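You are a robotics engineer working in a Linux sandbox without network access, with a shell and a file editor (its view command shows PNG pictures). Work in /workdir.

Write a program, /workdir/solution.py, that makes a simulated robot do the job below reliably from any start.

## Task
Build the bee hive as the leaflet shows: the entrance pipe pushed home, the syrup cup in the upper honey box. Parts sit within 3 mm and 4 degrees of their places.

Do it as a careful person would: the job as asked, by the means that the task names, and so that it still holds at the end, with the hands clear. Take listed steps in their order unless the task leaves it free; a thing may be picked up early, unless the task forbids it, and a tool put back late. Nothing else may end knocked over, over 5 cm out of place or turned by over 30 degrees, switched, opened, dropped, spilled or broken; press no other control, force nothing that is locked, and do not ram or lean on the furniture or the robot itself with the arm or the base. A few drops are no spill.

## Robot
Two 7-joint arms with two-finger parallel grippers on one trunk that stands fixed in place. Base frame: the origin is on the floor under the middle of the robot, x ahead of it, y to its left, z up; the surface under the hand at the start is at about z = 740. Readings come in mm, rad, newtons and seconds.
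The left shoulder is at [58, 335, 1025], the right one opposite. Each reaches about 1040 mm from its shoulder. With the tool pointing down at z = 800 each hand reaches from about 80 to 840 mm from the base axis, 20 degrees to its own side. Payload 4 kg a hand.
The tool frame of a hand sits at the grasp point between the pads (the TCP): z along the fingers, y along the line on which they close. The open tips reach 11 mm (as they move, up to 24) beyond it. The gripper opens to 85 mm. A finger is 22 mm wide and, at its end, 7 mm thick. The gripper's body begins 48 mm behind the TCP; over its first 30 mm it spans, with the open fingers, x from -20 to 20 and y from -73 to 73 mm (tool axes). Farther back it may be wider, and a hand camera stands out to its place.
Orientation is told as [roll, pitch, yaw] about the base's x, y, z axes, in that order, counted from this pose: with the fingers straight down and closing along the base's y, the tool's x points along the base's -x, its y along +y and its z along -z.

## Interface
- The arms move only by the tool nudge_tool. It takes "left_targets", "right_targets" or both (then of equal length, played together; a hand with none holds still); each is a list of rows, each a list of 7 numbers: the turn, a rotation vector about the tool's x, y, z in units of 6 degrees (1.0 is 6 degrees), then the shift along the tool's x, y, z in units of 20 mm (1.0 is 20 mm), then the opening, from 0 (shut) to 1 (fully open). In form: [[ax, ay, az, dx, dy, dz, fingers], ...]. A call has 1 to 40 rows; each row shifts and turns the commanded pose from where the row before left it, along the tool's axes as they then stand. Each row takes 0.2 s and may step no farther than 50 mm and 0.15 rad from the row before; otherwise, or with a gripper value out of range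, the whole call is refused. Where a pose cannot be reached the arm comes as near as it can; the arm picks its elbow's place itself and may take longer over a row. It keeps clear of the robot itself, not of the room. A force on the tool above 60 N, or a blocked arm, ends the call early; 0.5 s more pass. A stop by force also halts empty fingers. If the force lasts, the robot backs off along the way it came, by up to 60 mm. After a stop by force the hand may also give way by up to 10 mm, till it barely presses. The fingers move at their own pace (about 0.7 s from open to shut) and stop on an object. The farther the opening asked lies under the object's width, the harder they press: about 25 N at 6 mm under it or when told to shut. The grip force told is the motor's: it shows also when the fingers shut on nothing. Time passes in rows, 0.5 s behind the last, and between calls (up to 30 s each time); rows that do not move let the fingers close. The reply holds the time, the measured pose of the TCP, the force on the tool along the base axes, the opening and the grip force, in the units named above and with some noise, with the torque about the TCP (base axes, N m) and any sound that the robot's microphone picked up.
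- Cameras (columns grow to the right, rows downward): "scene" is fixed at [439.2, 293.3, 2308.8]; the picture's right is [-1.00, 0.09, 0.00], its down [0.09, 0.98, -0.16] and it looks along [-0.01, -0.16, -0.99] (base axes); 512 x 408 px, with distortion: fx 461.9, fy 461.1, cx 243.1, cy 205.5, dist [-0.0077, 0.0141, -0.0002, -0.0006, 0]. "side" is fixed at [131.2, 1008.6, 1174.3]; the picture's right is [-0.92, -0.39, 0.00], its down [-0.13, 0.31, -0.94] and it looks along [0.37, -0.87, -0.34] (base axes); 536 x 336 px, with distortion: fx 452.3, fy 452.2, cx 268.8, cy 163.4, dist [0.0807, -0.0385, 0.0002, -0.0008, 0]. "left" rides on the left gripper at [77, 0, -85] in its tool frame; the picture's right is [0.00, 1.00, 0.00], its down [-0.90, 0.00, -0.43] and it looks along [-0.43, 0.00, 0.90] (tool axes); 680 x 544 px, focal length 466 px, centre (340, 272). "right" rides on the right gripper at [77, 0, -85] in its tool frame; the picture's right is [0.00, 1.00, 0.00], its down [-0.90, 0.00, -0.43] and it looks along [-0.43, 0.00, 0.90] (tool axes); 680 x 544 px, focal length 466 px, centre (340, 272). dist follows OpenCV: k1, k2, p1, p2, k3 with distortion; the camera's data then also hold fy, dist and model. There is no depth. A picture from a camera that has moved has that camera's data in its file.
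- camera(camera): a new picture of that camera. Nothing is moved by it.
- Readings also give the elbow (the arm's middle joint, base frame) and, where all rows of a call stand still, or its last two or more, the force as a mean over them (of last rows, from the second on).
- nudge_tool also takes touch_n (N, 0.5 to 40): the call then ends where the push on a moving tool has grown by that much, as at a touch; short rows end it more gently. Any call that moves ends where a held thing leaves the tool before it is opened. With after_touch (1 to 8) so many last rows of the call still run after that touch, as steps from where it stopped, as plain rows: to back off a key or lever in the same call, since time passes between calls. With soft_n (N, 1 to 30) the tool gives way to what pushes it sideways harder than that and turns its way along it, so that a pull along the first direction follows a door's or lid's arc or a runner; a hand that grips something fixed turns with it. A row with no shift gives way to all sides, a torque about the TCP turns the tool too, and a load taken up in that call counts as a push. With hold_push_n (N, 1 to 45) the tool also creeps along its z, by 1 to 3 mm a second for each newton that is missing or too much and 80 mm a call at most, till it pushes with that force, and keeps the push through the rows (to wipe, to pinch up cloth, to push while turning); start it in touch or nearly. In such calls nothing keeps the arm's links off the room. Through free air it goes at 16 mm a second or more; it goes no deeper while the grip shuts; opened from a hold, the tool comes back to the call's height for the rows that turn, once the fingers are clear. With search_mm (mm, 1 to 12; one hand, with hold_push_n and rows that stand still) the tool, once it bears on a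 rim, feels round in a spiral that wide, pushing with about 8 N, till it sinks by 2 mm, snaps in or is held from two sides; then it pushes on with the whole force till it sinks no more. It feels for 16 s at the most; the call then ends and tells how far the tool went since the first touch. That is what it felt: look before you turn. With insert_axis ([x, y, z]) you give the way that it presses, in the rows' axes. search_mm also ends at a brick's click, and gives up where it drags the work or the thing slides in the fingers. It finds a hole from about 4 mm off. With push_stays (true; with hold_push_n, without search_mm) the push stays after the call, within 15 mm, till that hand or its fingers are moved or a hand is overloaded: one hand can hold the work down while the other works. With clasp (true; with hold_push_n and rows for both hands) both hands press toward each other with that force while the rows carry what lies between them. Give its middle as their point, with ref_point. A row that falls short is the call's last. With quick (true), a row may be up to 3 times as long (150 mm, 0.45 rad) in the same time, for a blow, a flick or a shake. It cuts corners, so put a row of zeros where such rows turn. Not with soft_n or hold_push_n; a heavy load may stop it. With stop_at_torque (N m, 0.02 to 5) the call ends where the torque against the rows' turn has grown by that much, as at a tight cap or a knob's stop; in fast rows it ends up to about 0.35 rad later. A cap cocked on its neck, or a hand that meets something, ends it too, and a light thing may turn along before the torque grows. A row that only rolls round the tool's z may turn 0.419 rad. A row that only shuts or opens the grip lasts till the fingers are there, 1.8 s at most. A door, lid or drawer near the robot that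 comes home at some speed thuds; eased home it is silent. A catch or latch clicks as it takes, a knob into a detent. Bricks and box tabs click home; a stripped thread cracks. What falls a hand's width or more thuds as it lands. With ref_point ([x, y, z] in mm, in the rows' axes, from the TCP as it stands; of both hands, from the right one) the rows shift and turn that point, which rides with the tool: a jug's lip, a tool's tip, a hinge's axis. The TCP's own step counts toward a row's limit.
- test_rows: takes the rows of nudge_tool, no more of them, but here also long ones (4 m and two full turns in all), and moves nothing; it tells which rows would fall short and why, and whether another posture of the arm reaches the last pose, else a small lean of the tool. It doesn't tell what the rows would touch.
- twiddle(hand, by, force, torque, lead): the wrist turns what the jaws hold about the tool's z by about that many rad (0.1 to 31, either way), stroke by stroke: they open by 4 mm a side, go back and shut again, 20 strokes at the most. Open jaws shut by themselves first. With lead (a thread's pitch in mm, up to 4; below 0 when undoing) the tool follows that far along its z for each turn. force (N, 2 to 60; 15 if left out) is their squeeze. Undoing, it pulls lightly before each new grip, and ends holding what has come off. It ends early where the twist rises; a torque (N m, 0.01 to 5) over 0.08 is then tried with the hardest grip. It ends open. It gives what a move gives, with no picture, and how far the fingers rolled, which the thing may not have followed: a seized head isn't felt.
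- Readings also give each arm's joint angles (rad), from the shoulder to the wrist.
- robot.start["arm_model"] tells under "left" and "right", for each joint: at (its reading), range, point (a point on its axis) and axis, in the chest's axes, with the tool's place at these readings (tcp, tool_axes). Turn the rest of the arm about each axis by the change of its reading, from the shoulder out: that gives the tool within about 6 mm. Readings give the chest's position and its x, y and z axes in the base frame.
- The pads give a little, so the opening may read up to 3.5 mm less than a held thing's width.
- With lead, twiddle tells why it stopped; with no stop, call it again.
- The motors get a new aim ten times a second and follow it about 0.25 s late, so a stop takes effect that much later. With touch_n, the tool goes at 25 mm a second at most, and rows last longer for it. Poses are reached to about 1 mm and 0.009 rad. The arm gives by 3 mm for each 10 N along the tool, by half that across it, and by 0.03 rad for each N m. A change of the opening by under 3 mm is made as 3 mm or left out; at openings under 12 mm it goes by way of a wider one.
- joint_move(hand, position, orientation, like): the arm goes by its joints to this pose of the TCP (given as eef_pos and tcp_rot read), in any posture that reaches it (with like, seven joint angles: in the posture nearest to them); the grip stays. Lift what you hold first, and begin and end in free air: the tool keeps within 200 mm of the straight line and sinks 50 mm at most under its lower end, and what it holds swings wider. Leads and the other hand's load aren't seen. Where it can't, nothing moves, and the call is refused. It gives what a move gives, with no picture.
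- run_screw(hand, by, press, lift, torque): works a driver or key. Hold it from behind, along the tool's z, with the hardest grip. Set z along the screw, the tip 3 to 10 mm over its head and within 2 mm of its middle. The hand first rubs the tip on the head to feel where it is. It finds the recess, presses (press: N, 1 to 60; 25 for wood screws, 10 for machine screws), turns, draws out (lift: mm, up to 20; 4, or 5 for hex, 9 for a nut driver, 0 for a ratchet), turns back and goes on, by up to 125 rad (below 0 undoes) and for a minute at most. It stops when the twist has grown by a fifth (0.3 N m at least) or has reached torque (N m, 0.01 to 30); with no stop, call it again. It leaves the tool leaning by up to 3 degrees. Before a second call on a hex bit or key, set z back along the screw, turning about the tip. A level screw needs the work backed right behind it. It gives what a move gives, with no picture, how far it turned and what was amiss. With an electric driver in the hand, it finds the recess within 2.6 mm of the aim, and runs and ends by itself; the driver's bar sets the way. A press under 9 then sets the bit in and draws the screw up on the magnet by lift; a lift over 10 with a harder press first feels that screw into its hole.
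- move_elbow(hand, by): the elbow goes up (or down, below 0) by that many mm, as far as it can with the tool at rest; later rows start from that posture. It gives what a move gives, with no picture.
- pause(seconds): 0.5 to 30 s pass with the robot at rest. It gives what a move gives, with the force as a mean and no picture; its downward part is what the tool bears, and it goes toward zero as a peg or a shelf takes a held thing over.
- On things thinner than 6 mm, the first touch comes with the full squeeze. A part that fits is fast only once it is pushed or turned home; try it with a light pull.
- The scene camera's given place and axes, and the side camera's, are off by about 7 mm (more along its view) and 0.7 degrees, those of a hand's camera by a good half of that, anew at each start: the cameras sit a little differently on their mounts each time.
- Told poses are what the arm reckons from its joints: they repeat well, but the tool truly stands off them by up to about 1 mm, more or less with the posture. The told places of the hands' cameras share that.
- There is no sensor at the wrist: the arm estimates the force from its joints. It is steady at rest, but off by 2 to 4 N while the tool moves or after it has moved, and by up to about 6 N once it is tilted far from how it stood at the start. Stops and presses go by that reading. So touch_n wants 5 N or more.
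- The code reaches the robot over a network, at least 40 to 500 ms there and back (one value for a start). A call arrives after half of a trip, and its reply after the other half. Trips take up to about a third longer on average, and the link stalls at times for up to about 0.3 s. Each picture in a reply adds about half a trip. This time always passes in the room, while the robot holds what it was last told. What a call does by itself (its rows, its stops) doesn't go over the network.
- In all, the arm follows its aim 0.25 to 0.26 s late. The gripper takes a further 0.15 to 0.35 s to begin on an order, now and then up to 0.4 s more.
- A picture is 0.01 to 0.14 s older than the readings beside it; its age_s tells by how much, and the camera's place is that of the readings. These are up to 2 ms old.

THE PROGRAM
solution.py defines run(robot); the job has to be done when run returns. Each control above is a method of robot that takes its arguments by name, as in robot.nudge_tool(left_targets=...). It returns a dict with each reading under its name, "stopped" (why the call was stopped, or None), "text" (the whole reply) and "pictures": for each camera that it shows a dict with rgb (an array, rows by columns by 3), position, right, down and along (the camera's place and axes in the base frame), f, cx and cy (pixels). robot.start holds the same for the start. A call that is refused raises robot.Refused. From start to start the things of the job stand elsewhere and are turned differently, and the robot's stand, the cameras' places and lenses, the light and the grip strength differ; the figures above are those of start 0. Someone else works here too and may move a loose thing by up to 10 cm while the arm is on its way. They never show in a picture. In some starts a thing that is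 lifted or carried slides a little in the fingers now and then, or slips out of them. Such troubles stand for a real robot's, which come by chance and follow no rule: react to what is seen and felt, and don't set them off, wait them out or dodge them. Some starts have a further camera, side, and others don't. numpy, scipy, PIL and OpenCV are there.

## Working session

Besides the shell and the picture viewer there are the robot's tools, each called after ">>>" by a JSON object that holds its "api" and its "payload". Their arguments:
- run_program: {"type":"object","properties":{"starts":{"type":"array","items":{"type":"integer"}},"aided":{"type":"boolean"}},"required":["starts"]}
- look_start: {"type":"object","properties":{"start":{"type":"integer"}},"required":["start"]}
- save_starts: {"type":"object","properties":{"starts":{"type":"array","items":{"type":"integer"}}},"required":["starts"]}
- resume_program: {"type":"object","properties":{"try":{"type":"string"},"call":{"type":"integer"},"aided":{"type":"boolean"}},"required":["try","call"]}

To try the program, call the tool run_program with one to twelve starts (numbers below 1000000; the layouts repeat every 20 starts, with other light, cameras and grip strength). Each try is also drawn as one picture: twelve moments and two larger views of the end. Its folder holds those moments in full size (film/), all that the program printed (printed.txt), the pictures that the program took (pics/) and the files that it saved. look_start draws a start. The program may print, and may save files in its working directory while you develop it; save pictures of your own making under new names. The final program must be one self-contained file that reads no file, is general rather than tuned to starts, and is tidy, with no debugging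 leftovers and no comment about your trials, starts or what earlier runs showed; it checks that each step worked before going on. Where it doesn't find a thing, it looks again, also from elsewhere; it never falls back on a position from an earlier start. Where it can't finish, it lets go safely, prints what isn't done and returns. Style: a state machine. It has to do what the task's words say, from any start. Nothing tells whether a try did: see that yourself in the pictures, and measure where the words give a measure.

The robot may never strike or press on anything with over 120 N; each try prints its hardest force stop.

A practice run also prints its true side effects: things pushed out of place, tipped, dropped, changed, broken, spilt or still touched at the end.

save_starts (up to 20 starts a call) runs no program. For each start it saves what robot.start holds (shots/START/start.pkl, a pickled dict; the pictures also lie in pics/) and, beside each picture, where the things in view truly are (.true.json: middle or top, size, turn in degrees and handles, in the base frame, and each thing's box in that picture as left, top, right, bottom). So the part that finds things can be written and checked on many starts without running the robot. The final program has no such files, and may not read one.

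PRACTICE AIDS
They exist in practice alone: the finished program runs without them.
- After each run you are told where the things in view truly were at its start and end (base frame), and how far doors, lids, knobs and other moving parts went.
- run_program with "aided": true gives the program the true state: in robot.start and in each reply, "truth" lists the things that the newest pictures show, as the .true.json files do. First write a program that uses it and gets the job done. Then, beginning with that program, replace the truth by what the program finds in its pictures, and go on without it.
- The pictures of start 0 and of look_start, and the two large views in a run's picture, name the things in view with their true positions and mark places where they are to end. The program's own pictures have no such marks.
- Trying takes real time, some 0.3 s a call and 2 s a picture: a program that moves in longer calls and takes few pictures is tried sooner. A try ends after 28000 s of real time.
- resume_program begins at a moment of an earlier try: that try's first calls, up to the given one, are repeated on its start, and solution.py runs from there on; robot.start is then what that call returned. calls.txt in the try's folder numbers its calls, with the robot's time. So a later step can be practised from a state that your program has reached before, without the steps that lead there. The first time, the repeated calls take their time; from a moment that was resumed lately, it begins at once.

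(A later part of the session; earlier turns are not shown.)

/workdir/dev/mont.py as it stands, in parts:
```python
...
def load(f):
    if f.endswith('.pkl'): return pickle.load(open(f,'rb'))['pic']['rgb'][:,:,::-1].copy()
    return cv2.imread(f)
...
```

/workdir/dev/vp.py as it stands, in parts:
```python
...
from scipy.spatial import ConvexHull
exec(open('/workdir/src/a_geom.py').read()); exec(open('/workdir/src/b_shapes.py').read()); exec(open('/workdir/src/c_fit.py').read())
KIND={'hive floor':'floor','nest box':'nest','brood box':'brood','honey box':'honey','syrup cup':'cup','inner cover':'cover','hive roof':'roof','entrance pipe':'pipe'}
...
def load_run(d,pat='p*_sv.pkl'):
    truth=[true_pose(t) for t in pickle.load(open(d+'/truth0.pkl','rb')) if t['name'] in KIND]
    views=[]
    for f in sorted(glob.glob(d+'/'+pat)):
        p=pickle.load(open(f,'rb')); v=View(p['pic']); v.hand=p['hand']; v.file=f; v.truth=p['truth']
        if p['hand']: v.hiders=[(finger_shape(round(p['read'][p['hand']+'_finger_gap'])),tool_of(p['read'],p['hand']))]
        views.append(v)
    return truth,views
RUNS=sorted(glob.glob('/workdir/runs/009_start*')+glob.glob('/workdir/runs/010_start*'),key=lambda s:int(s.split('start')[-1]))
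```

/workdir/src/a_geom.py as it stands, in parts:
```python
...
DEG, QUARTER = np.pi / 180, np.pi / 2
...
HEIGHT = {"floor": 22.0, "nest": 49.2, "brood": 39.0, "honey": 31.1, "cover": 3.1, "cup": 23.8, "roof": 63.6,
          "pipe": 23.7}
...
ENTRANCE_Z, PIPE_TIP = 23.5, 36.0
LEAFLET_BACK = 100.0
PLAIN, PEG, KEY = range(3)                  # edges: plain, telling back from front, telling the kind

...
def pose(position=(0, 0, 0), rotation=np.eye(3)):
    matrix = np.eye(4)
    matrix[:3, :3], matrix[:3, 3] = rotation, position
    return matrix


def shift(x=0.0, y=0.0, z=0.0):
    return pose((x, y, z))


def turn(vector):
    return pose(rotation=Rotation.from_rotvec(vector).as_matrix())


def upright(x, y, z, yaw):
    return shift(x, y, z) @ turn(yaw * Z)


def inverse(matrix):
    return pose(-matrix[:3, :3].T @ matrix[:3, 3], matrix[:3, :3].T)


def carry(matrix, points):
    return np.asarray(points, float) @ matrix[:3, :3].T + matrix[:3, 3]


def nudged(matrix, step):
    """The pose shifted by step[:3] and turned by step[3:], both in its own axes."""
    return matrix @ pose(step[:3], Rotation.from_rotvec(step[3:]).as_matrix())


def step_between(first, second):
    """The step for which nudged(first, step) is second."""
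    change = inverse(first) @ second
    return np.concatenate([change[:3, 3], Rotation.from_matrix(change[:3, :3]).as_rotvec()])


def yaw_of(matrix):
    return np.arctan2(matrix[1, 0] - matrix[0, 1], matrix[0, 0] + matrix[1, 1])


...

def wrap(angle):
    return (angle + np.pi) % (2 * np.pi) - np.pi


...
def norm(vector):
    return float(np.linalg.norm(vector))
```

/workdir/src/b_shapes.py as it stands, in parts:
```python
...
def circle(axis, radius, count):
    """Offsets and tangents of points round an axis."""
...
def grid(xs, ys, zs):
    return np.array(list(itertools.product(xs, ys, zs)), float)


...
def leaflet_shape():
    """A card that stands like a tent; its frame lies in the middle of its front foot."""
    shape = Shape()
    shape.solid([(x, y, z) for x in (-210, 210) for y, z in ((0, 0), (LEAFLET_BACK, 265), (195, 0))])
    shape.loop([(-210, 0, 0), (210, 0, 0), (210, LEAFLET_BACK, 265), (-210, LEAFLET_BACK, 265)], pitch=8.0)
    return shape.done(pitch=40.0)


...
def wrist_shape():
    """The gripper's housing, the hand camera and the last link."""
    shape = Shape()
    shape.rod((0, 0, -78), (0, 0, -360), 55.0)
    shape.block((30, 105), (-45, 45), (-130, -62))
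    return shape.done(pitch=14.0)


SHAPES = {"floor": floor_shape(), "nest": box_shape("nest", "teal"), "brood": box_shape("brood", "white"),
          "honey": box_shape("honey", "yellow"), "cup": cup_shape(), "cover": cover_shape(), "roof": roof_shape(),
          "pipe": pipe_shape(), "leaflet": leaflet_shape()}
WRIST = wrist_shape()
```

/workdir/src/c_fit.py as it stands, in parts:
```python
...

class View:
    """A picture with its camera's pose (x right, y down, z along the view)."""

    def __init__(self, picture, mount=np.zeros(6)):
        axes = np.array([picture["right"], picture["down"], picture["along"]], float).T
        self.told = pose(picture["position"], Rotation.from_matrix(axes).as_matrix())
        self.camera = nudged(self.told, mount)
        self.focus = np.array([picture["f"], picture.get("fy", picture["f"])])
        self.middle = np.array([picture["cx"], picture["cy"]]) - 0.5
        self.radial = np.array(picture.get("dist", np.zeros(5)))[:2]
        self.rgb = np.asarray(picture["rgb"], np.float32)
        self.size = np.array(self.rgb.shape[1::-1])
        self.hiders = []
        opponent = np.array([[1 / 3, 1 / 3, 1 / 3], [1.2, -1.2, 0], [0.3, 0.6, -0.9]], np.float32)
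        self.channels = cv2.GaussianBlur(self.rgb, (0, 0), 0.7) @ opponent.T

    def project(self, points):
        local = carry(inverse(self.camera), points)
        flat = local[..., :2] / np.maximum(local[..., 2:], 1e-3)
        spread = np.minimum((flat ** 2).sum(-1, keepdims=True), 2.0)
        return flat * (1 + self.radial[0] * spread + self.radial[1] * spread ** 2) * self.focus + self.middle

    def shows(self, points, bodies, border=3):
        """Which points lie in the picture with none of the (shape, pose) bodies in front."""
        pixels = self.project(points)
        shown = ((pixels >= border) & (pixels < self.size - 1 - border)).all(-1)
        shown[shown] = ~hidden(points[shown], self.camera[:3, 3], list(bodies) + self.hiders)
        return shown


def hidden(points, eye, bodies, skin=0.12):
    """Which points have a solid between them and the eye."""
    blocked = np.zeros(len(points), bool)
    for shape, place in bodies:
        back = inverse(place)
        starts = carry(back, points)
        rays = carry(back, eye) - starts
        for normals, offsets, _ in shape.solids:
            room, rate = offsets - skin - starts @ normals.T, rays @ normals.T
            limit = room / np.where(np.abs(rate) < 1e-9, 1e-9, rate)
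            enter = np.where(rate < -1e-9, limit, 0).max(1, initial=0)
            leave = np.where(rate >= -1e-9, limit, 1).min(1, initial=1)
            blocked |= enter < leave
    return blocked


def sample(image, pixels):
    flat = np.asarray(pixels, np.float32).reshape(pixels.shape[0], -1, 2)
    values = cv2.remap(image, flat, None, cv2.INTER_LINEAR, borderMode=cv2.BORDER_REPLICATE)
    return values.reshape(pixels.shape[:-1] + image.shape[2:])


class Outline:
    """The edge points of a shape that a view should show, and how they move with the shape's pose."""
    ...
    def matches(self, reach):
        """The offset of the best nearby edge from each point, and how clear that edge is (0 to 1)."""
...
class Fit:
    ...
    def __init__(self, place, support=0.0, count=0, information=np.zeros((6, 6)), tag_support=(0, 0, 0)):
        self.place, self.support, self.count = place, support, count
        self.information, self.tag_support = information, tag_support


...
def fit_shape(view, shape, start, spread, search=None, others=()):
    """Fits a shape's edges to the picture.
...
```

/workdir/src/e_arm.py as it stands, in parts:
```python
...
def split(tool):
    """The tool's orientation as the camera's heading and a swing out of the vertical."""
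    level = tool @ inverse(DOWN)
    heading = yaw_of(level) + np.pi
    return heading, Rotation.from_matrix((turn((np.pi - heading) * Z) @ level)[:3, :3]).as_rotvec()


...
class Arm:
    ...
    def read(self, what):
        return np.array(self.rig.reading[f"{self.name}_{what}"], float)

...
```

View /tmp/m.png

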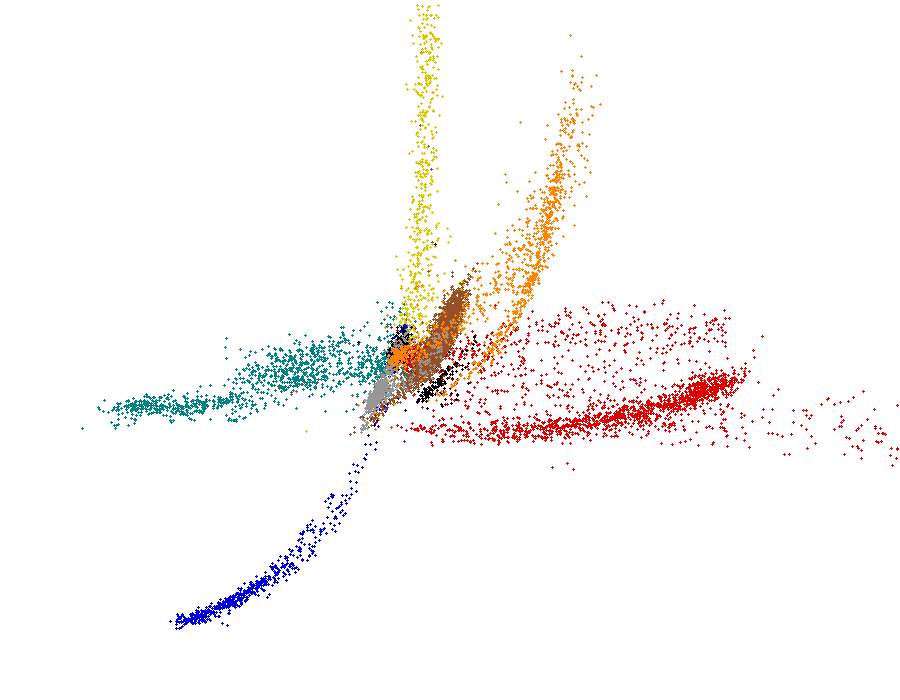

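```bash
cd /workdir && python3 - <<'EOF'
s=open('src/c_fit.py').read()
a=s.index('class View:'); b=s.index('def hidden(')
s=s[:a]+'''class View:
    """A picture with its camera's pose (x right, y down, z along the view)."""

    def __init__(self, picture, mount=np.zeros(6), hiders=(), table_tint=None):
        axes = np.array([picture["right"], picture["down"], picture["along"]], float).T
        self.told = pose(picture["position"], Rotation.from_matrix(axes).as_matrix())
        self.camera, self.hiders = nudged(self.told, mount), list(hiders)
        self.focus = np.array([picture["f"], picture.get("fy", picture["f"])])
        self.middle = np.array([picture["cx"], picture["cy"]]) - 0.5
        self.radial = np.array(picture.get("dist", np.zeros(5)))[:2]
        self.rgb = np.asarray(picture["rgb"], np.float32)
        self.size = np.array(self.rgb.shape[1::-1])
        opponent = np.array([[1 / 3, 1 / 3, 1 / 3], [1.2, -1.2, 0], [0.3, 0.6, -0.9]], np.float32)
        self.channels = cv2.GaussianBlur(self.rgb, (0, 0), 0.7) @ opponent.T
        self.tints = -np.diff(np.log(cv2.GaussianBlur(self.rgb, (0, 0), 1.0) + 8), axis=-1)
        self.table_tint = self.wood_tint() if table_tint is None else table_tint

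    def wood_tint(self):
        """The commonest brownish tint (log of red over green, and of green over blue)."""
        tints = self.tints[::4, ::4].reshape(-1, 2)
        counts, reds, yellows = np.histogram2d(*tints.T, bins=60, range=((0.05, 0.65), (0.2, 0.8)))
        i, j = np.unravel_index(ndimage.gaussian_filter(counts, 1.5).argmax(), counts.shape)
        return np.array([reds[i], yellows[j]], np.float32) + 0.005

    def colour(self, name):
        """How much each pixel has the named colour, from 0 to 1."""
        red, yellow = np.moveaxis(self.tints - self.table_tint, -1, 0)
        limits = {"cedar": lambda: ((red - 0.45 * yellow, 0.03, 0.08), (red, 0.32, 0.22)),
                  "red": lambda: ((red - 1.5 * yellow, 0.25, 0.45), (red, 0.12, 0.25)),
                  "orange": lambda: ((red, 0.18, 0.3), (red - 1.5 * yellow, 0.55, 0.35)),
                  "blue": lambda: ((yellow, -0.42, -0.55), (red, -0.2, -0.3)),
                  "teal": lambda: ((red, -0.1, -0.2), (red - yellow, -0.06, -0.16)),
                  "yellow": lambda: ((yellow, 0.15, 0.3), (red, 0.28, 0.2)),
                  "white": lambda: ((yellow, -0.05, -0.1), (red - yellow, -0.06, 0.0), (red, 0.01, -0.03),
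                                    (self.channels[..., 0], 35, 55))}[name]()
        return np.prod([np.clip((values - low) / (high - low), 0, 1) for values, low, high in limits], axis=0)

    def project(self, points):
        local = carry(inverse(self.camera), points)
        flat = local[..., :2] / np.maximum(local[..., 2:], 1e-3)
        spread = np.minimum((flat ** 2).sum(-1, keepdims=True), 2.0)
        return flat * (1 + self.radial[0] * spread + self.radial[1] * spread ** 2) * self.focus + self.middle

    def shows(self, points, bodies=(), border=3):
        """Which points lie in the picture with none of the (shape, pose) bodies in front."""
        pixels = self.project(points)
        shown = ((pixels >= border) & (pixels < self.size - 1 - border)).all(-1)
        shown[shown] = ~hidden(points[shown], self.camera[:3, 3], list(bodies) + self.hiders)
        return shown


'''+s[b:]
open('src/c_fit.py','w').write(s)
EOF
cat > src/d_find.py <<'EOF'
# ---------------------------------------------------------------- finding things

PLAN_PITCH = 3.0
PLAN_X, PLAN_Y = np.arange(120, 1200, PLAN_PITCH), np.arange(-900, 900, PLAN_PITCH)
PLAN_POINTS = grid(PLAN_X, PLAN_Y, [0])

# kind: the colour of its top, the height of that, and how often that top repeats in a full turn (0: round)
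TOPS = {"floor": ("cedar", 22, 2), "nest": ("cedar", 49, 4), "brood": ("cedar", 39, 4), "honey": ("cedar", 31, 4),
        "roof": ("red", 38, 2), "cup": ("red", 17, 0), "cover": ("blue", 14, 0), "pipe": ("orange", 15, 0)}
FLAT_SPREAD = np.array([8, 8, 3, 0.005, 0.005, 0.1])


def surface(points, bodies, margin=0.0):
    """The top of the highest body under or over each point, with the bodies grown sideways by margin."""
    top = np.full(len(points), -np.inf)
    for shape, place in bodies:
        near = np.flatnonzero(np.linalg.norm(points[:, :2] - place[:2, 3], axis=1) < shape.radius + margin)
        for normals, offsets, _ in shape.solids if len(near) else ():
            normals = normals @ place[:3, :3].T
            room = (offsets + normals @ place[:3, 3] + margin * np.linalg.norm(normals[:, :2], axis=1)
                    - points[near, :2] @ normals[:, :2].T)
            rising = np.where(np.abs(normals[:, 2]) < 1e-6, 1e-6, normals[:, 2])
            high, low = (room / rising)[:, rising > 0].min(1), (room / rising)[:, rising < 0].max(1)
            top[near] = np.maximum(top[near], np.where(high >= low, high, -np.inf))
    return top


def plan_view(view, colour, z):
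    """The picture laid on a level plane: 1 where it has the colour, -1 where not, 0 where it shows nothing."""
    points = PLAN_POINTS + z * Z
    shown = view.shows(points)
    plan = np.zeros(len(points), np.float32)
    values = cv2.GaussianBlur(view.colour(colour), (0, 0), 1.0)
    plan[shown] = 2 * ndimage.map_coordinates(values, view.project(points[shown]).T[::-1], order=1) - 1
    return plan.reshape(len(PLAN_X), len(PLAN_Y))


@functools.lru_cache(maxsize=None)
def stencils(kind):
    """For each yaw, weights that are positive on the thing's coloured top and negative round it."""
    repeats = TOPS[kind][2] if kind in TOPS else 1
    reach = int((SHAPES[kind].radius + 16 if repeats else 33) / PLAN_PITCH)
    steps = np.arange(-reach, reach + 1) * PLAN_PITCH
    yaws = np.arange(0, 2 * np.pi / repeats - 1e-6, 5 * DEG) if repeats else [0.0]
    points, result = grid(steps, steps, [0]), []
    for yaw in yaws:
        if repeats:
            inside = surface(points, [(SHAPES[kind], turn(yaw * Z))]) > 10
        else:
            inside = np.linalg.norm(points, axis=1) < {"cup": 17, "cover": 11, "pipe": 13}[kind]
        inside = inside.reshape(len(steps), -1)
        distance = ndimage.distance_transform_edt(~inside) * PLAN_PITCH
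        around = (distance > (0 if repeats else 6)) & (distance < 16)
        result.append((yaw, (inside / inside.sum() - around / around.sum()).astype(np.float32) / 2))
    return result


def peaks(plan, patterns, count, least):
    """The best (score, x, y, yaw) matches of the patterns in a plan."""
    if not plan.any():
        return []
    box = ndimage.find_objects((plan != 0).astype(int))[0]
    scores = np.array([cv2.filter2D(plan[box], -1, weights, borderType=cv2.BORDER_CONSTANT) for _, weights in patterns])
    best = scores.max(0)
    tops = np.argwhere((best == ndimage.maximum_filter(best, 21)) & (best > least))
    found = [(best[i, j], PLAN_X[box[0]][i], PLAN_Y[box[1]][j], patterns[scores[:, i, j].argmax()][0]) for i, j in tops]
    return sorted(found, reverse=True)[:count]


def colour_match(view, shape, place, others=()):
    """How well the shape's spots have their colours: the worst colour counts, and a hidden one as middling."""
    points = carry(place, shape.spots)
    shown, names = view.shows(points, [(shape, place), *others]), np.array(shape.colours)
    pixels, shares = view.project(points), []
    for name in set(shape.colours):
        values = sample(cv2.dilate(view.colour(name), np.ones((5, 5))), pixels[None])[0][shown & (names == name)]
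        shares.append((values.sum() + 1.0) / (len(values) + 2))
    return min(shares)


def level_search(shift_range, turn_range):
    return np.diag([shift_range, shift_range, 0, 0, 0, turn_range])[[0, 1, 5]]


def peg_evidence(view, shape, place, others=()):
    outline = Outline(view, shape, place, others)
    pegs = outline.tags == PEG
    if not pegs.any():
        return 0.0
    offset, clear = outline.matches(2)
    return float((clear * np.exp(-0.5 * (offset / 0.8) ** 2) - 0.35)[pegs].sum())


def twins(kind):
    """The poses, in a part's own frame, in which it looks the same but for its pegs or their holes."""
    if kind == "floor":
        return [np.eye(4), shift(y=-35.4) @ turn(np.pi * Z)]
    return [turn(k * QUARTER * Z) for k in range(4 if kind in ("nest", "brood", "honey", "cover") else 1)]


def detect(view, kind, table_z, others=(), count=3):
    """Fits of the things in the picture that may be of this kind, standing on the table."""
    colour, height, repeats = TOPS[kind]
    shape, fits = SHAPES[kind], []
    plan = plan_view(view, colour, table_z + height)
    for _, x, y, yaw in peaks(plan, stencils(kind), count, 0.33):
        yaws = {"cover": np.arange(5) * 18 * DEG, "pipe": np.arange(12) * 30 * DEG}.get(kind, [yaw])
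        search = level_search(6, {"cover": 10 * DEG, "pipe": 16 * DEG}.get(kind, 4 * DEG))[:2 if kind == "cup" else 3]
        fit = max((fit_shape(view, shape, upright(x, y, table_z, yaw), FLAT_SPREAD, search, others) for yaw in yaws),
                  key=lambda fit: fit.support)
        fit.colour = colour_match(view, shape, fit.place, others)
        fit.seed = _
        fits.append(fit)
    return fits


EOF
sed -i "s#exec(open('/workdir/src/c_fit.py').read())#exec(open('/workdir/src/c_fit.py').read()); exec(open('/workdir/src/d_find.py').read())#" dev/vp.py
cat > dev/det1.py <<'EOF'
exec(open('/workdir/dev/vp.py').read())
import time
cv2.setNumThreads(1)
out=[]
for d in RUNS[int(sys.argv[1])::2]:
    truth,views=load_run(d); t0=time.time()
    for hand in ('left','right'):
        vs=[v for v in views if v.hand==hand]; tint=np.median([v.table_tint for v in vs],0)
        for v in vs: v.table_tint=tint
    for i,v in enumerate(views):
        for k in TOPS:
            for f in detect(v,k,740):
                mid=lambda k,T: carry(T,(0,-17.7,0) if k=='floor' else (0,0,0))
                near=min(truth,key=lambda t:norm(mid(*t)-mid(k,f.place)))
                dist=norm((mid(*near)-mid(k,f.place))[:2]); dy=wrap((yaw_of(f.place)-yaw_of(near[1]))*{'floor':2,'roof':2,'pipe':1,'cup':0}.get(k,4))/{'floor':2,'roof':2,'pipe':1,'cup':1}.get(k,4)/DEG
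                out.append((d.split('start')[-1],i,k,near[0],dist,dy,f.seed,f.support,f.colour,f.count,f.tag_support[2],f.place))
    print(d,round(time.time()-t0),flush=True)
pickle.dump(out,open(f'/tmp/det{sys.argv[1]}.pkl','wb'))
EOF
export OMP_NUM_THREADS=1 OPENBLAS_NUM_THREADS=1; (python3 dev/det1.py 0 & python3 dev/det1.py 1; wait)
cat > dev/det2.py <<'EOF'
import pickle,numpy as np
o=pickle.load(open('/tmp/det0.pkl','rb'))+pickle.load(open('/tmp/det1.pkl','rb'))
for k in ('floor','nest','brood','honey','roof','cup','cover','pipe'):
    r=[x for x in o if x[2]==k]; good=[x for x in r if x[3]==k and x[4]<14 and abs(x[5])<(12 if k=='pipe' else 3)]; ids={id(x) for x in good}; bad=[x for x in r if id(x) not in ids]
    P=lambda xs,i,q: np.round(np.percentile([x[i] for x in xs],q),2).tolist() if xs else None
    print(k,len(good),'seed',P(good,6,[5,50]),'sup',P(good,7,[5,25,50]),'col',P(good,8,[5,25,50]),'key',P(good,10,[5,50]),'n',P(good,9,[5,50]),'perrun',[sum(x[0]==s for x in good) for s in sorted({x[0] for x in o},key=int)])
    bad.sort(key=lambda x:-x[7]*x[8]); print('   bad',len(bad),[(x[0],x[1],x[3],round(x[4]),round(x[5]),*[round(float(y),2) for y in x[6:11]]) for x in bad[:4]])
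EOF
python3 dev/det2.py
```

```text
/workdir/runs/010_start0 21
/workdir/runs/010_start1 21
/workdir/runs/009_start3 21
/workdir/runs/010_start4 21
/workdir/runs/010_start6 20
/workdir/runs/010_start5 21
/workdir/runs/010_start8 19
/workdir/runs/010_start7 21
/workdir/runs/010_start10 20
/workdir/runs/010_start9 20
/workdir/runs/010_start12 21
/workdir/runs/010_start11 20
/workdir/runs/010_start13 20
floor 67 seed [0.59, 0.78] sup [0.52, 0.64, 0.69] col [0.93, 0.97, 0.98] key [0.0, 0.0] n [105.3, 170.0] perrun [5, 6, 5, 5, 5, 6, 5, 6, 5, 4, 5, 4, 6]
   bad 314 [('10', 1, 'cup', 151, -64, 0.51, 0.74, 0.97, 73.0, 0.0), ('13', 0, 'cover', 345, 10, 0.39, 0.73, 0.97, 75.0, 0.0), ('10', 13, 'floor', 28, 90, 0.41, 0.73, 0.94, 114.0, 0.0), ('4', 1, 'cup', 187, -59, 0.55, 0.69, 0.97, 76.0, 0.0)]
nest 50 seed [0.36, 0.63] sup [0.74, 0.78, 0.81] col [0.16, 0.55, 0.92] key [0.0, 0.0] n [230.4, 353.0] perrun [3, 4, 4, 3, 3, 5, 4, 5, 4, 6, 3, 2, 4]
   bad 227 [('8', 12, 'honey', 3, 0, 0.36, 0.78, 0.5, 170.0, 0.0), ('13', 10, 'brood', 3, 0, 0.69, 0.65, 0.5, 348.0, 0.0), ('5', 10, 'brood', 7, 0, 0.69, 0.61, 0.5, 329.0, 0.0), ('13', 9, 'brood', 3, 0, 0.76, 0.61, 0.5, 331.0, 0.0)]
brood 70 seed [0.41, 0.71] sup [0.72, 0.78, 0.8] col [0.5, 0.92, 0.93] key [0.74, 0.89] n [234.05, 380.0] perrun [5, 6, 6, 5, 6, 5, 5, 5, 6, 5, 6, 5, 5]
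   bad 215 [('5', 1, 'nest', 5, 0, 0.71, 0.64, 0.88, 409.0, 0.08), ('8', 3, 'nest', 8, 0, 0.71, 0.57, 0.67, 411.0, 0.09), ('4', 1, 'nest', 6, 0, 0.69, 0.4, 0.95, 427.0, 0.11), ('8', 10, 'honey', 1, 1, 0.73, 0.73, 0.5, 384.0, 0.2)]
honey 127 seed [0.41, 0.68] sup [0.68, 0.74, 0.76] col [0.21, 0.62, 0.93] key [0.58, 0.73] n [207.4, 319.0] perrun [10, 9, 12, 11, 11, 12, 10, 9, 8, 12, 7, 7, 9]
   bad 161 [('1', 6, 'nest', 3, 0, 0.72, 0.74, 0.5, 292.0, 0.08), ('12', 9, 'brood', 8, 0, 0.79, 0.71, 0.5, 292.0, 0.11), ('8', 2, 'nest', 8, 0, 0.81, 0.68, 0.5, 292.0, 0.05), ('5', 10, 'brood', 5, 0, 0.73, 0.65, 0.5, 296.0, 0.17)]
roof 17 seed [0.41, 0.68] sup [0.56, 0.82, 0.87] col [0.94, 0.96, 0.97] key [0.0, 0.0] n [86.6, 148.0] perrun [0, 3, 2, 2, 1, 0, 3, 1, 3, 0, 1, 1, 0]
   bad 45 [('3', 12, 'roof', 4, -90, 0.94, 0.57, 0.97, 255.0, 0.0), ('9', 13, 'roof', 13, 90, 0.54, 0.58, 0.92, 176.0, 0.0), ('0', 11, 'roof', 8, 90, 0.77, 0.53, 0.97, 155.0, 0.0), ('13', 7, 'roof', 6, -90, 0.93, 0.53, 0.97, 257.0, 0.0)]
cup 52 seed [0.49, 0.92] sup [0.67, 0.72, 0.84] col [0.91, 0.95, 0.96] key [0.0, 0.0] n [83.4, 93.0] perrun [4, 5, 3, 5, 3, 5, 3, 4, 4, 4, 5, 2, 5]
   bad 335 [('10', 11, 'roof', 242, 0, 0.58, 0.43, 0.91, 93.0, 0.0), ('7', 7, 'roof', 234, 0, 0.52, 0.44, 0.89, 86.0, 0.0), ('10', 11, 'roof', 233, 0, 0.52, 0.42, 0.85, 94.0, 0.0), ('7', 11, 'roof', 207, 0, 0.61, 0.37, 0.91, 87.0, 0.0)]
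cover 54 seed [0.64, 0.81] sup [0.78, 0.85, 0.89] col [0.89, 0.93, 0.93] key [0.77, 0.91] n [99.75, 171.0] perrun [3, 5, 3, 3, 5, 4, 3, 5, 5, 5, 6, 3, 4]
   bad 118 [('5', 7, 'roof', 302, -40, 0.65, 0.69, 0.93, 87.0, 0.26), ('10', 11, 'roof', 276, 24, 0.66, 0.6, 0.93, 105.0, 0.26), ('10', 11, 'roof', 256, 24, 0.64, 0.58, 0.93, 133.0, 0.34), ('0', 0, 'cover', 287, 44, 0.63, 0.59, 0.9, 88.0, 0.27)]
pipe 53 seed [0.66, 0.86] sup [0.65, 0.77, 0.81] col [0.92, 0.95, 0.95] key [0.54, 0.73] n [75.6, 94.0] perrun [3, 4, 5, 5, 5, 5, 4, 5, 3, 4, 3, 3, 4]
   bad 280 [('7', 1, 'brood', 59, -90, 0.37, 0.62, 0.86, 42.0, 0.28), ('1', 9, 'nest', 72, 92, 0.46, 0.63, 0.84, 92.0, 0.46), ('7', 7, 'roof', 228, 167, 0.58, 0.55, 0.94, 101.0, 0.52), ('5', 12, 'pipe', 235, 62, 0.54, 0.54, 0.95, 145.0, 0.54)]
```

```bash
cd /workdir && cat > /tmp/lf.py <<'EOF'
exec(open('/workdir/dev/vp.py').read())
import json
ims=[]
for d,i in (('runs/010_start12',1),('runs/010_start11',11),('runs/010_start9',4)):
    truth,views=load_run(d); t=[t for t in pickle.load(open(d+'/truth0.pkl','rb')) if 'leaflet' in t['name']][0]; print(t)
    T=upright(*t['centre'][:2],740,t['yaw']*DEG)@shift(y=-96.5)
    v=views[i]; im=np.clip(v.rgb[:,:,::-1]*1.2,0,255).astype(np.uint8).copy()
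    for a,b in (((-210,0,0),(210,0,0)),((-210,0,0),(-210,96.5,265)),((210,0,0),(210,96.5,265)),((210,193,0),(210,96.5,265)),((-210,193,0),(-210,96.5,265)),((-210,96.5,265),(210,96.5,265))):
        for p in v.project(carry(T,np.linspace(a,b,40))): cv2.circle(im,tuple(int(x) for x in p),1,(255,0,255),-1)
    ims.append(im)
cv2.imwrite('/tmp/m.png',cv2.resize(np.hstack(ims),None,fx=.75,fy=.75,interpolation=cv2.INTER_AREA))
EOF
python3 /tmp/lf.py
```

```text
{'name': 'hive leaflet', 'centre': [781.0, 136.0, 873.0], 'size': [420.0, 193.0, 265.0], 'yaw': -86.0, 'tilt': 0, 'foot_top_z': [740.0, 1005.0]}
{'name': 'hive leaflet', 'centre': [789.0, -105.0, 873.0], 'size': [420.0, 193.0, 265.0], 'yaw': -79.0, 'tilt': 0, 'foot_top_z': [740.0, 1005.0]}
{'name': 'hive leaflet', 'centre': [764.0, -73.0, 873.0], 'size': [420.0, 193.0, 265.0], 'yaw': -100.0, 'tilt': 0, 'foot_top_z': [740.0, 1005.0]}
```

View /tmp/m.png

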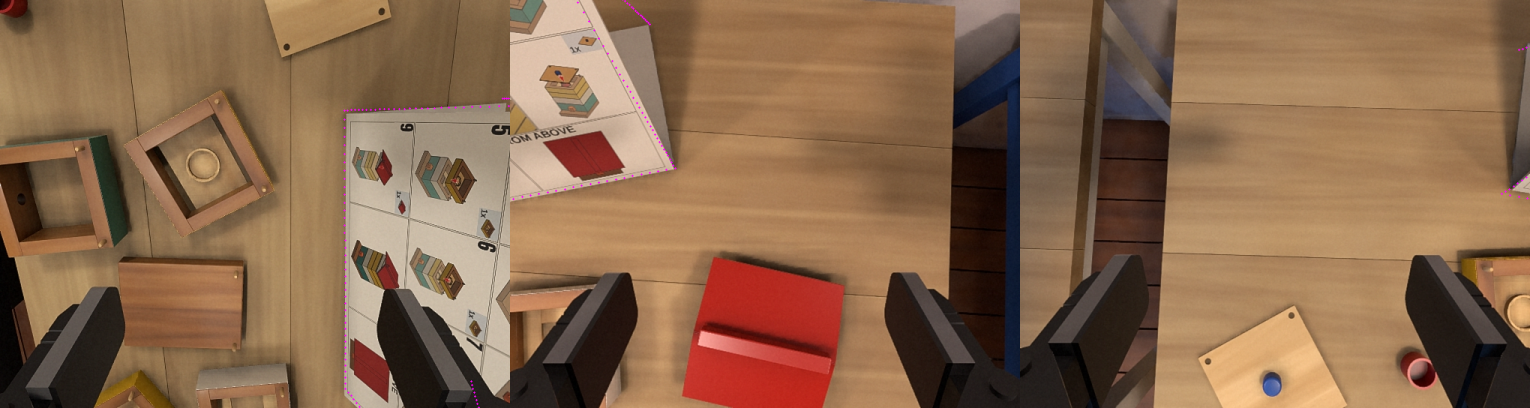

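```bash
cd /workdir && cat > /tmp/lf.py <<'EOF'
exec(open('/workdir/dev/vp.py').read())
for back in (100,115,130,140,150,160):
    LEAFLET_BACK=back; sh=leaflet_shape(); tot=[]
    for d in ('runs/010_start12','runs/010_start11','runs/010_start9'):
        truth,views=load_run(d); t=[t for t in pickle.load(open(d+'/truth0.pkl','rb')) if 'leaflet' in t['name']][0]
        T=upright(*t['centre'][:2],740,t['yaw']*DEG)@shift(y=-96.5)
        for v in views:
            f=fit_shape(v,sh,T,FLAT_SPREAD*[1,1,1,.5,.5,.2],level_search(6,1*DEG))
            if f.count>40: tot.append(f.support)
    print(back,np.round(np.mean(tot),3),len(tot))
EOF
python3 /tmp/lf.py
```

```text
100 0.709 19
115 0.742 18
130 0.778 18
140 0.824 19
150 0.902 19
160 0.848 19
```

```bash
cd /workdir && python3 - <<'EOF'
s=open('src/a_geom.py').read()
s=s.replace("LEAFLET_BACK = 100.0\n","")
s=s.replace("    return pose(rotation=Rotation.from_rotvec(vector).as_matrix())","    return pose(rotation=cv2.Rodrigues(np.array(vector, float))[0])")
s=s.replace("matrix @ pose(step[:3], Rotation.from_rotvec(step[3:]).as_matrix())","matrix @ pose(step[:3]) @ turn(step[3:])")
s=s.replace('''def wrap(angle):''','''def levelled(matrix):
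    return upright(*matrix[:3, 3], yaw_of(matrix))


def angle_between(first, second):
    return np.arccos(np.clip((np.sum(first[:3, :3] * second[:3, :3]) - 1) / 2, -1, 1))


def wrap(angle):''')
open('src/a_geom.py','w').write(s)
s=open('src/b_shapes.py').read()
s=s.replace("LEAFLET_BACK","152")
s=s.replace('''WRIST = wrist_shape()
''','''WRIST = wrist_shape()


class Part:
    """A thing on the table, with where it is believed to be."""

    def __init__(self, kind, place):
        self.kind, self.shape, self.place, self.sure = kind, SHAPES[kind], place, True

    def middle(self):
        return middle_of(self.kind, self.place)


def middle_of(kind, place):
    return carry(place, (0, -17.7 if kind == "floor" else 0, HEIGHT[kind] / 2))


def bodies_of(parts):
    return [(part.shape, part.place) for part in parts]
''')
open('src/b_shapes.py','w').write(s)
s=open('src/c_fit.py').read()
s=s.replace('''        self.information, self.tag_support = information, tag_support
''','''        self.information, self.tag_support, self.quality = information, tag_support, 0.0
''')
s=s.replace('''        self.table_tint = self.wood_tint() if table_tint is None else table_tint
''','''        self.table_tint = self.wood_tint() if table_tint is None else table_tint
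        self.colour = functools.lru_cache(maxsize=None)(self.colour)
''')
open('src/c_fit.py','w').write(s)
s=open('src/d_find.py').read()
a=s.index('def detect(')
s=s[:a]+'''def rate(view, kind, fit, others=()):
    """Gives the fit its quality, from 0 to 1: how well edges and colours bear out that it is of this kind."""
    shape = SHAPES[kind]
    keyed = min(1, fit.tag_support[KEY] / 0.55) if (shape.edges[:, 10] == KEY).any() else 1
    fit.quality = fit.support * keyed * np.sqrt(colour_match(view, shape, fit.place, others))
    return fit


def share_shown(view, kind, place, others=()):
    return view.shows(carry(place, SHAPES[kind].skin + 0.5 * Z), others).mean()


def detect(view, kind, table_z, others=()):
    """Fits of the things in the picture that may be of this kind, standing on the table."""
    colour, height, _ = TOPS[kind]
    turns, turn_range = {"cover": (np.arange(5) * 18, 10), "pipe": (np.arange(12) * 30, 16),
                         "roof": ((0, 90), 4), "floor": ((0, 90), 4)}.get(kind, ((0,), 4))
    search, fits = level_search(6, turn_range * DEG)[:2 if kind == "cup" else 3], []
    for _, x, y, yaw in peaks(plan_view(view, colour, table_z + height), stencils(kind), 3, 0.33):
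        centred = shift(*-middle_of(kind, np.eye(4))[:2])
        starts = [upright(x, y, table_z, yaw) @ inverse(centred) @ turn(more * DEG * Z) @ centred for more in turns]
        fit = max((fit_shape(view, SHAPES[kind], start, FLAT_SPREAD, search, others) for start in starts),
                  key=lambda fit: fit.support)
        fits.append(rate(view, kind, fit, others))
    return fits


def overlap(kind, place, part):
    reach = sum({"cup": 15, "pipe": 10}.get(name, 58) for name in (kind, part.kind))
    return norm((middle_of(kind, place) - part.middle())[:2]) < reach


def recognise(views, wanted, table_z, known=()):
    """The parts of the wanted kinds that the pictures show, each with its (view, pose) sightings."""
    groups, wanted, found = [], list(wanted), []
    for kind in sorted(set(wanted)):
        seen = [(view, fit, fit.quality * share_shown(view, kind, fit.place))
                for view in views for fit in detect(view, kind, table_z, bodies_of(known))]
        seen = [entry for entry in seen if entry[2] > 0.25]
        for _, fit, worth in seen:
            mates = [entry for entry in seen
                     if norm(middle_of(kind, entry[1].place) - middle_of(kind, fit.place)) < 16]
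            groups.append((sum(entry[2] ** 3 for entry in mates) + worth ** 3, kind, fit.place, mates))
    for worth, kind, place, mates in sorted(groups, key=lambda group: -group[0]):
        taken = [*known, *(part for part, _ in found)]
        if worth > 0.2 and kind in wanted and not any(overlap(kind, place, part) for part in taken):
            wanted.remove(kind)
            mates = [(view, min((fit.place @ twin for twin in twins(kind) + [turn(np.pi * Z)] * (kind == "roof")),
                                key=lambda other: angle_between(other, place))) for view, fit, _ in mates]
            twin = max(twins(kind), key=lambda twin: sum(peg_evidence(view, SHAPES[kind], seen_at @ twin)
                                                         for view, seen_at in mates))
            found.append((Part(kind, place @ twin), [(view, seen_at @ twin) for view, seen_at in mates]))
            found[-1][0].worth = worth  #dbg
    return found


def find_leaflet(views, table_z):
    """The leaflet, found by the white of its foot; None if the pictures do not show it."""
    plans = np.array([plan_view(view, "white", table_z) for view in views])
    plan = plans.sum(0) / np.maximum((plans != 0).sum(0), 1).astype(np.float32)
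    steps = np.arange(-90, 91) * PLAN_PITCH
    patterns = []
    for yaw in np.arange(-140, -39, 2) * DEG:
        x, y, _ = carry(turn(-yaw * Z), grid(steps, steps, [0])).T.reshape(3, len(steps), -1)
        inside = (np.abs(x) < 210) & (y > 0) & (y < 40)
        around = (np.abs(x) < 255) & (y > -30) & (y < 40) & ~inside
        patterns.append((yaw, (inside / inside.sum() - around / around.sum()).astype(np.float32) / 2))
    for _, x, y, yaw in peaks(plan, patterns, 1, 0.3):
        return Part("leaflet", upright(x, y, table_z, yaw))
    return None


def calibrate(found, table_z):
    """Finds how each hand's camera sits on its mount, and the table's height, from parts seen several times.

    Returns the mounts by hand and the height, and puts the parts where the pictures agree that they are.
    """
    found = [(part, mates) for part, mates in found if part.kind not in ("cup", "pipe")]
    hands, observations = ("left", "right"), []
    floor_noise = np.diag([0.25, 0.25, 0.25, 0.002, 0.002, 0.001]) ** 2
    for index, (part, mates) in enumerate(found):
        others = bodies_of(other for other, _ in found if other is not part)
        for view, place in mates:
            fit = fit_shape(view, part.shape, place, np.array([8, 8, 8, 0.05, 0.05, 0.1]), others=others)
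            if fit.support > 0.5 and fit.count > 100:
                weight = np.linalg.inv(np.linalg.inv(fit.information + 1e-3 * np.eye(6)) + floor_noise)
                observations.append((index, hands.index(view.hand), view.told, inverse(view.camera) @ fit.place,
                                     np.linalg.cholesky(weight).T))
    scales = np.array([3, 3, 3, 0.006, 0.006, 0.006] * 2 + [4] + [10, 10, 0.05] * len(found))

    def unpack(values):
        values = values * scales
        places = [upright(part.place[0, 3] + x, part.place[1, 3] + y, table_z + values[12], yaw_of(part.place) + yaw)
                  for (part, _), (x, y, yaw) in zip(found, values[13:].reshape(-1, 3))]
        return values[:12].reshape(2, 6), table_z + values[12], places

    def misses(values):
        mounts, _, places = unpack(values)
        return np.concatenate([values] + [root @ step_between(nudged(told, mounts[hand]) @ seen, places[index])
                                          for index, hand, told, seen, root in observations])

    result = optimize.least_squares(misses, np.zeros(len(scales)), loss="soft_l1", max_nfev=30)
    mounts, height, places = unpack(result.x)
    for (part, _), place in zip(found, places):
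        part.place = place
    print("   cal", len(observations), "rms", np.sqrt(np.mean(result.fun ** 2)).round(2), "z", round(height, 2), np.round(mounts * [1, 1, 1, 57.3, 57.3, 57.3], 2).tolist())  #dbg
    return dict(zip(hands, mounts)), height


'''
open('src/d_find.py','w').write(s)
EOF
cat > dev/sv1.py <<'EOF'
exec(open('/workdir/dev/vp.py').read())
import time
cv2.setNumThreads(1)
U=np.array([1,1,1,57.3,57.3,57.3])
for d in RUNS[int(sys.argv[1])::2]:
    truth,views=load_run(d); t0=time.time(); tints={}
    for hand in ('left','right'):
        vs=[v for v in views if v.hand==hand]; tints[hand]=np.median([v.table_tint for v in vs],0)
        for v in vs: v.table_tint=tints[hand]
    found=recognise(views,['floor','nest','brood','honey','honey','cup','cover','roof','pipe'],740); t1=time.time()
    leaf=find_leaflet(views,740); t2=time.time()
    mounts,z=calibrate(found,740)
    msg=f'{d[-7:]} n={len(found)} t={t1-t0:.0f},{t2-t1:.0f},{time.time()-t2:.0f} '
    for p,m in found:
        k,T=min(truth,key=lambda t:norm(t[1][:3,3]-p.place[:3,3])); e=step_between(T,p.place)*U
        if k=='roof': e[5]=(e[5]+90)%180-90
        msg+=f"{p.kind}{'' if k==p.kind else '!!'+k}({p.worth:.1f}) {norm(e[:2]):.1f}/{e[5] if k!='cup' else 0:.1f} "
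    lt=[t for f in glob.glob(d+'/p0*.pkl') for t in pickle.load(open(f,'rb'))['truth'] if 'leaflet' in t['name']]
    if lt and leaf: t=lt[0]; msg+=f" leaf {np.round((step_between(upright(*t['centre'][:2],740,t['yaw']*DEG)@shift(y=-96.5),leaf.place)*U)[[0,1,5]])}"
    else: msg+=f' leaf {leaf and np.round(leaf.place[:2,3])}'
    _,cal=load_run(d,'p*_cal.pkl'); msg+='\n      held-out'
    for v in cal:
        v.camera=nudged(v.told,mounts[v.hand]); p=[p for p,_ in found if p.kind==('nest' if v.hand=='left' else 'brood')][0]
        f=fit_shape(v,p.shape,p.place,FLAT_SPREAD,level_search(4,.03)); msg+=f" {v.hand[0]}{np.round((f.place-p.place)[:3,3],1)}"
    print(msg,flush=True)
EOF
export OMP_NUM_THREADS=1 OPENBLAS_NUM_THREADS=1; (python3 dev/sv1.py 0 > /tmp/o0 & python3 dev/sv1.py 1 > /tmp/o1; wait); cat /tmp/o0 /tmp/o1
```

```text
Still running in the background as job /tmp/bash_jobs.1000/74ad224a9d59 (pid 2339).
```

```bash
cd /workdir && cat /tmp/o0 /tmp/o1; ps aux | grep sv1 | head; free -m
```

```text
   cal 28 rms 1.77 z 740.58 [[1.98, 0.53, -5.89, 0.04, -0.41, -0.28], [-0.09, 0.93, -5.61, 0.48, -0.56, 0.02]]
_start0 n=9 t=18,2,2 roof(2.3) 0.6/-0.1 pipe(2.0) 5.2/-0.7 brood(2.0) 0.4/-0.1 honey(1.8) 1.3/-0.2 cover(1.7) 1.6/0.4 floor(1.4) 0.8/-0.2 cup(1.4) 0.4/0.0 nest(1.2) 1.2/-0.5 honey(0.7) 0.4/-0.2  leaf [-1. -3. -1.]
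      held-out l[-0.3  0.2 -0.3] l[-0.7  0.4 -0.8] r[-0.3  0.6  1.5] r[-0.4  0.5  1.2] r[0.1 0.3 1.7]
   cal 32 rms 1.91 z 739.57 [[-1.32, -5.79, -5.24, -0.2, -0.16, -0.25], [1.92, -1.41, 1.82, -0.09, -0.12, 0.05]]
_start3 n=9 t=19,2,2 roof(3.3) 1.0/0.1 cover(2.6) 1.4/0.4 pipe(2.5) 0.7/1.3 brood(1.9) 0.6/-0.2 nest(1.4) 1.5/0.2 honey(1.3) 1.1/0.0 honey(1.3) 0.4/-0.4 floor(1.2) 0.9/-0.1 cup(1.0) 6.8/0.0  leaf [-1. -3. -1.]
      held-out l[-0.  -0.2 -0.1] l[ 0.7 -0.9 -0.7] r[ 0.3 -0.1  0.8] r[-0.6 -0.9  0.4] r[-1.1 -0.7  0.9]
   cal 35 rms 2.43 z 741.88 [[-3.77, -1.34, -8.62, -0.14, -0.02, 0.08], [2.56, -2.7, -1.29, 0.14, 0.34, -0.14]]
_start5 n=9 t=20,2,2 roof(2.9) 0.6/-0.1 cover(2.7) 0.3/-0.3 pipe(2.4) 6.9/-0.1 cup(2.4) 4.7/0.0 honey(1.9) 0.6/0.2 nest(1.8) 0.4/-0.2 brood(1.8) 0.3/0.5 floor(1.7) 0.4/0.2 honey(1.4) 1.0/0.5  leaf [-2. -1.  0.]
      held-out l[-0.8 -0.1 -0.1] l[-0.1 -0.1 -0.8] l[ 0.1  0.  -0.7] r[0.4 1.5 0.4] r[ 0.3 -0.1  1. ]
   cal 32 rms 1.57 z 741.37 [[1.87, 2.64, -5.71, 0.11, -0.09, 0.0], [-1.53, 2.86, 6.44, -0.01, -0.42, 0.08]]
_start7 n=9 t=20,2,2 pipe(2.8) 8.0/-0.8 cover(2.8) 0.7/0.2 cup(2.7) 1.1/0.0 brood(2.6) 0.5/0.3 roof(2.6) 1.1/-0.1 floor(2.0) 0.9/0.3 nest(1.7) 0.7/0.2 honey(1.4) 0.4/0.1 honey(1.2) 0.3/-0.2  leaf [-3. -1.  0.]
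      held-out l[0.1 0.1 0.1] l[ 0.3 -0.1 -0.5] r[0.1 0.2 1.2] r[-0.2  0.1  0.6] r[ 0.2 -0.1  1.1]
   cal 30 rms 2.82 z 740.59 [[-0.01, 6.39, 6.01, 0.32, -0.34, 0.01], [1.04, -3.19, 8.69, 0.15, -0.19, 0.04]]
_start9 n=9 t=19,2,2 cup(3.3) 2.1/0.0 roof(2.5) 1.2/-0.4 cover(2.3) 0.4/0.1 honey(2.2) 1.1/-0.2 brood(1.9) 1.2/0.4 pipe(1.9) 6.5/0.0 floor(1.5) 0.6/0.4 nest(1.5) 1.2/0.4 honey(0.4) 2.0/0.5  leaf [-3.  3.  0.]
      held-out l[-0.3  0.6 -0.9] l[-0.2 -0.3 -0.9] l[-0.3 -0.2 -1. ] r[0.3 0.8 1. ] r[0.1 0.2 0.3] r[-0.4 -0.1  1.7]
   cal 33 rms 1.6 z 741.09 [[1.09, 0.25, -8.15, 0.07, 0.05, 0.23], [0.95, -1.18, 0.64, 0.0, 0.13, 0.08]]
_start1 n=9 t=19,1,2 cover(4.0) 0.7/-0.0 pipe(3.1) 1.7/0.5 roof(3.1) 1.0/0.3 cup(2.9) 4.4/0.0 brood(2.4) 0.9/0.1 nest(2.2) 0.4/-0.4 honey(2.0) 0.7/0.2 honey(2.0) 1.1/0.3 floor(1.8) 0.8/-0.1  leaf [1. 0. 1.]
      held-out l[ 0.4  0.6 -0.5] l[-0.2  0.3 -0.6] l[-0.1  0.3 -0.4] r[0.6 1.1 0.6] r[ 0.7 -0.2  0.7] r[-0.2 -0.3  0.7]
   cal 31 rms 1.28 z 739.74 [[-0.47, -2.36, 3.56, 0.46, 0.08, -0.19], [-0.16, 2.62, -0.36, -0.3, -0.27, -0.39]]
_start4 n=9 t=20,2,2 cup(3.3) 3.2/0.0 roof(3.1) 0.5/-0.2 cover(2.1) 0.6/-0.3 pipe(2.1) 5.2/1.1 floor(1.8) 0.7/0.2 brood(1.7) 1.0/-0.4 honey(1.5) 0.1/-0.2 nest(1.3) 0.4/-0.3 honey(1.2) 0.9/0.2  leaf [ 7. -2.  0.]
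      held-out l[-0.5  0.6  0.1] l[ 0.1 -0.3 -0.1] l[ 0.2 -0.2  0. ] r[0.3 0.5 0.7] r[ 0.2 -0.1 -0.2]
   cal 34 rms 2.04 z 740.31 [[0.59, -4.69, -4.52, 0.03, 0.06, -0.31], [-1.04, 3.56, -7.43, 0.16, -0.0, 0.04]]
_start6 n=9 t=21,2,2 roof(2.9) 1.3/0.3 cover(2.3) 0.4/-0.4 cup(2.0) 6.6/0.0 pipe(1.7) 4.6/1.5 nest(1.5) 0.2/0.1 honey(1.5) 1.7/-0.1 honey(1.5) 0.8/0.4 brood(1.4) 1.1/0.3 floor(1.4) 0.8/-0.4  leaf [ 6. -2.  0.]
      held-out l[ 0.1 -0.4 -0.4] l[-0.3 -0.  -0.7] l[-0.8 -0.2 -0.8] r[-0.8  0.9  1.7] r[ 0.3 -0.2  0.4]
   cal 32 rms 2.01 z 741.19 [[-2.46, -2.14, -11.82, 0.13, -0.52, 0.25], [0.95, -0.99, -1.1, -0.22, -0.16, 0.24]]
_start8 n=9 t=20,2,3 cover(3.9) 0.8/-0.2 pipe(3.6) 0.8/0.7 roof(2.7) 0.1/-0.1 cup(2.5) 2.1/0.0 brood(2.2) 1.1/0.3 honey(2.0) 1.0/0.3 nest(1.6) 0.2/-0.2 honey(1.4) 0.7/0.1 floor(1.3) 1.0/-0.3  leaf [1. 0. 0.]
      held-out l[-0.7 -1.1  0.6] l[-0.1 -0.7 -0.5] l[-0.1 -0.8 -0.2] r[-0.3  0.6  0.8] r[-0.3  0.3  1.1] r[ 0.2 -0.3  0.9]
   cal 31 rms 1.76 z 741.1 [[0.18, -2.53, 7.14, 0.25, -0.05, 0.09], [1.15, 2.01, 7.9, -0.27, 0.17, -0.05]]
start10 n=9 t=20,2,2 cup(3.9) 3.7/0.0 cover(3.0) 1.4/0.1 pipe(2.6) 4.5/-0.1 brood(2.4) 1.7/-0.1 honey(2.1) 1.7/0.1 roof(1.9) 1.2/-0.3 nest(1.5) 1.5/-0.2 floor(1.5) 1.3/-0.4 honey(1.4) 1.1/0.0  leaf [ 1.  8. -1.]
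      held-out l[-1.9 -0.7 -0.3] l[-0.3 -0.7 -0.8] l[-0.2 -0.1 -0.6] r[ 0.4 -0.3 -0.4]
agent     2377  3.3  0.0   4320   532 ?        S    13:06   0:00 grep sv1
               total        used        free      shared  buff/cache   available
Mem:            3984        3898          86          13          38          86
Swap:              0           0           0
```

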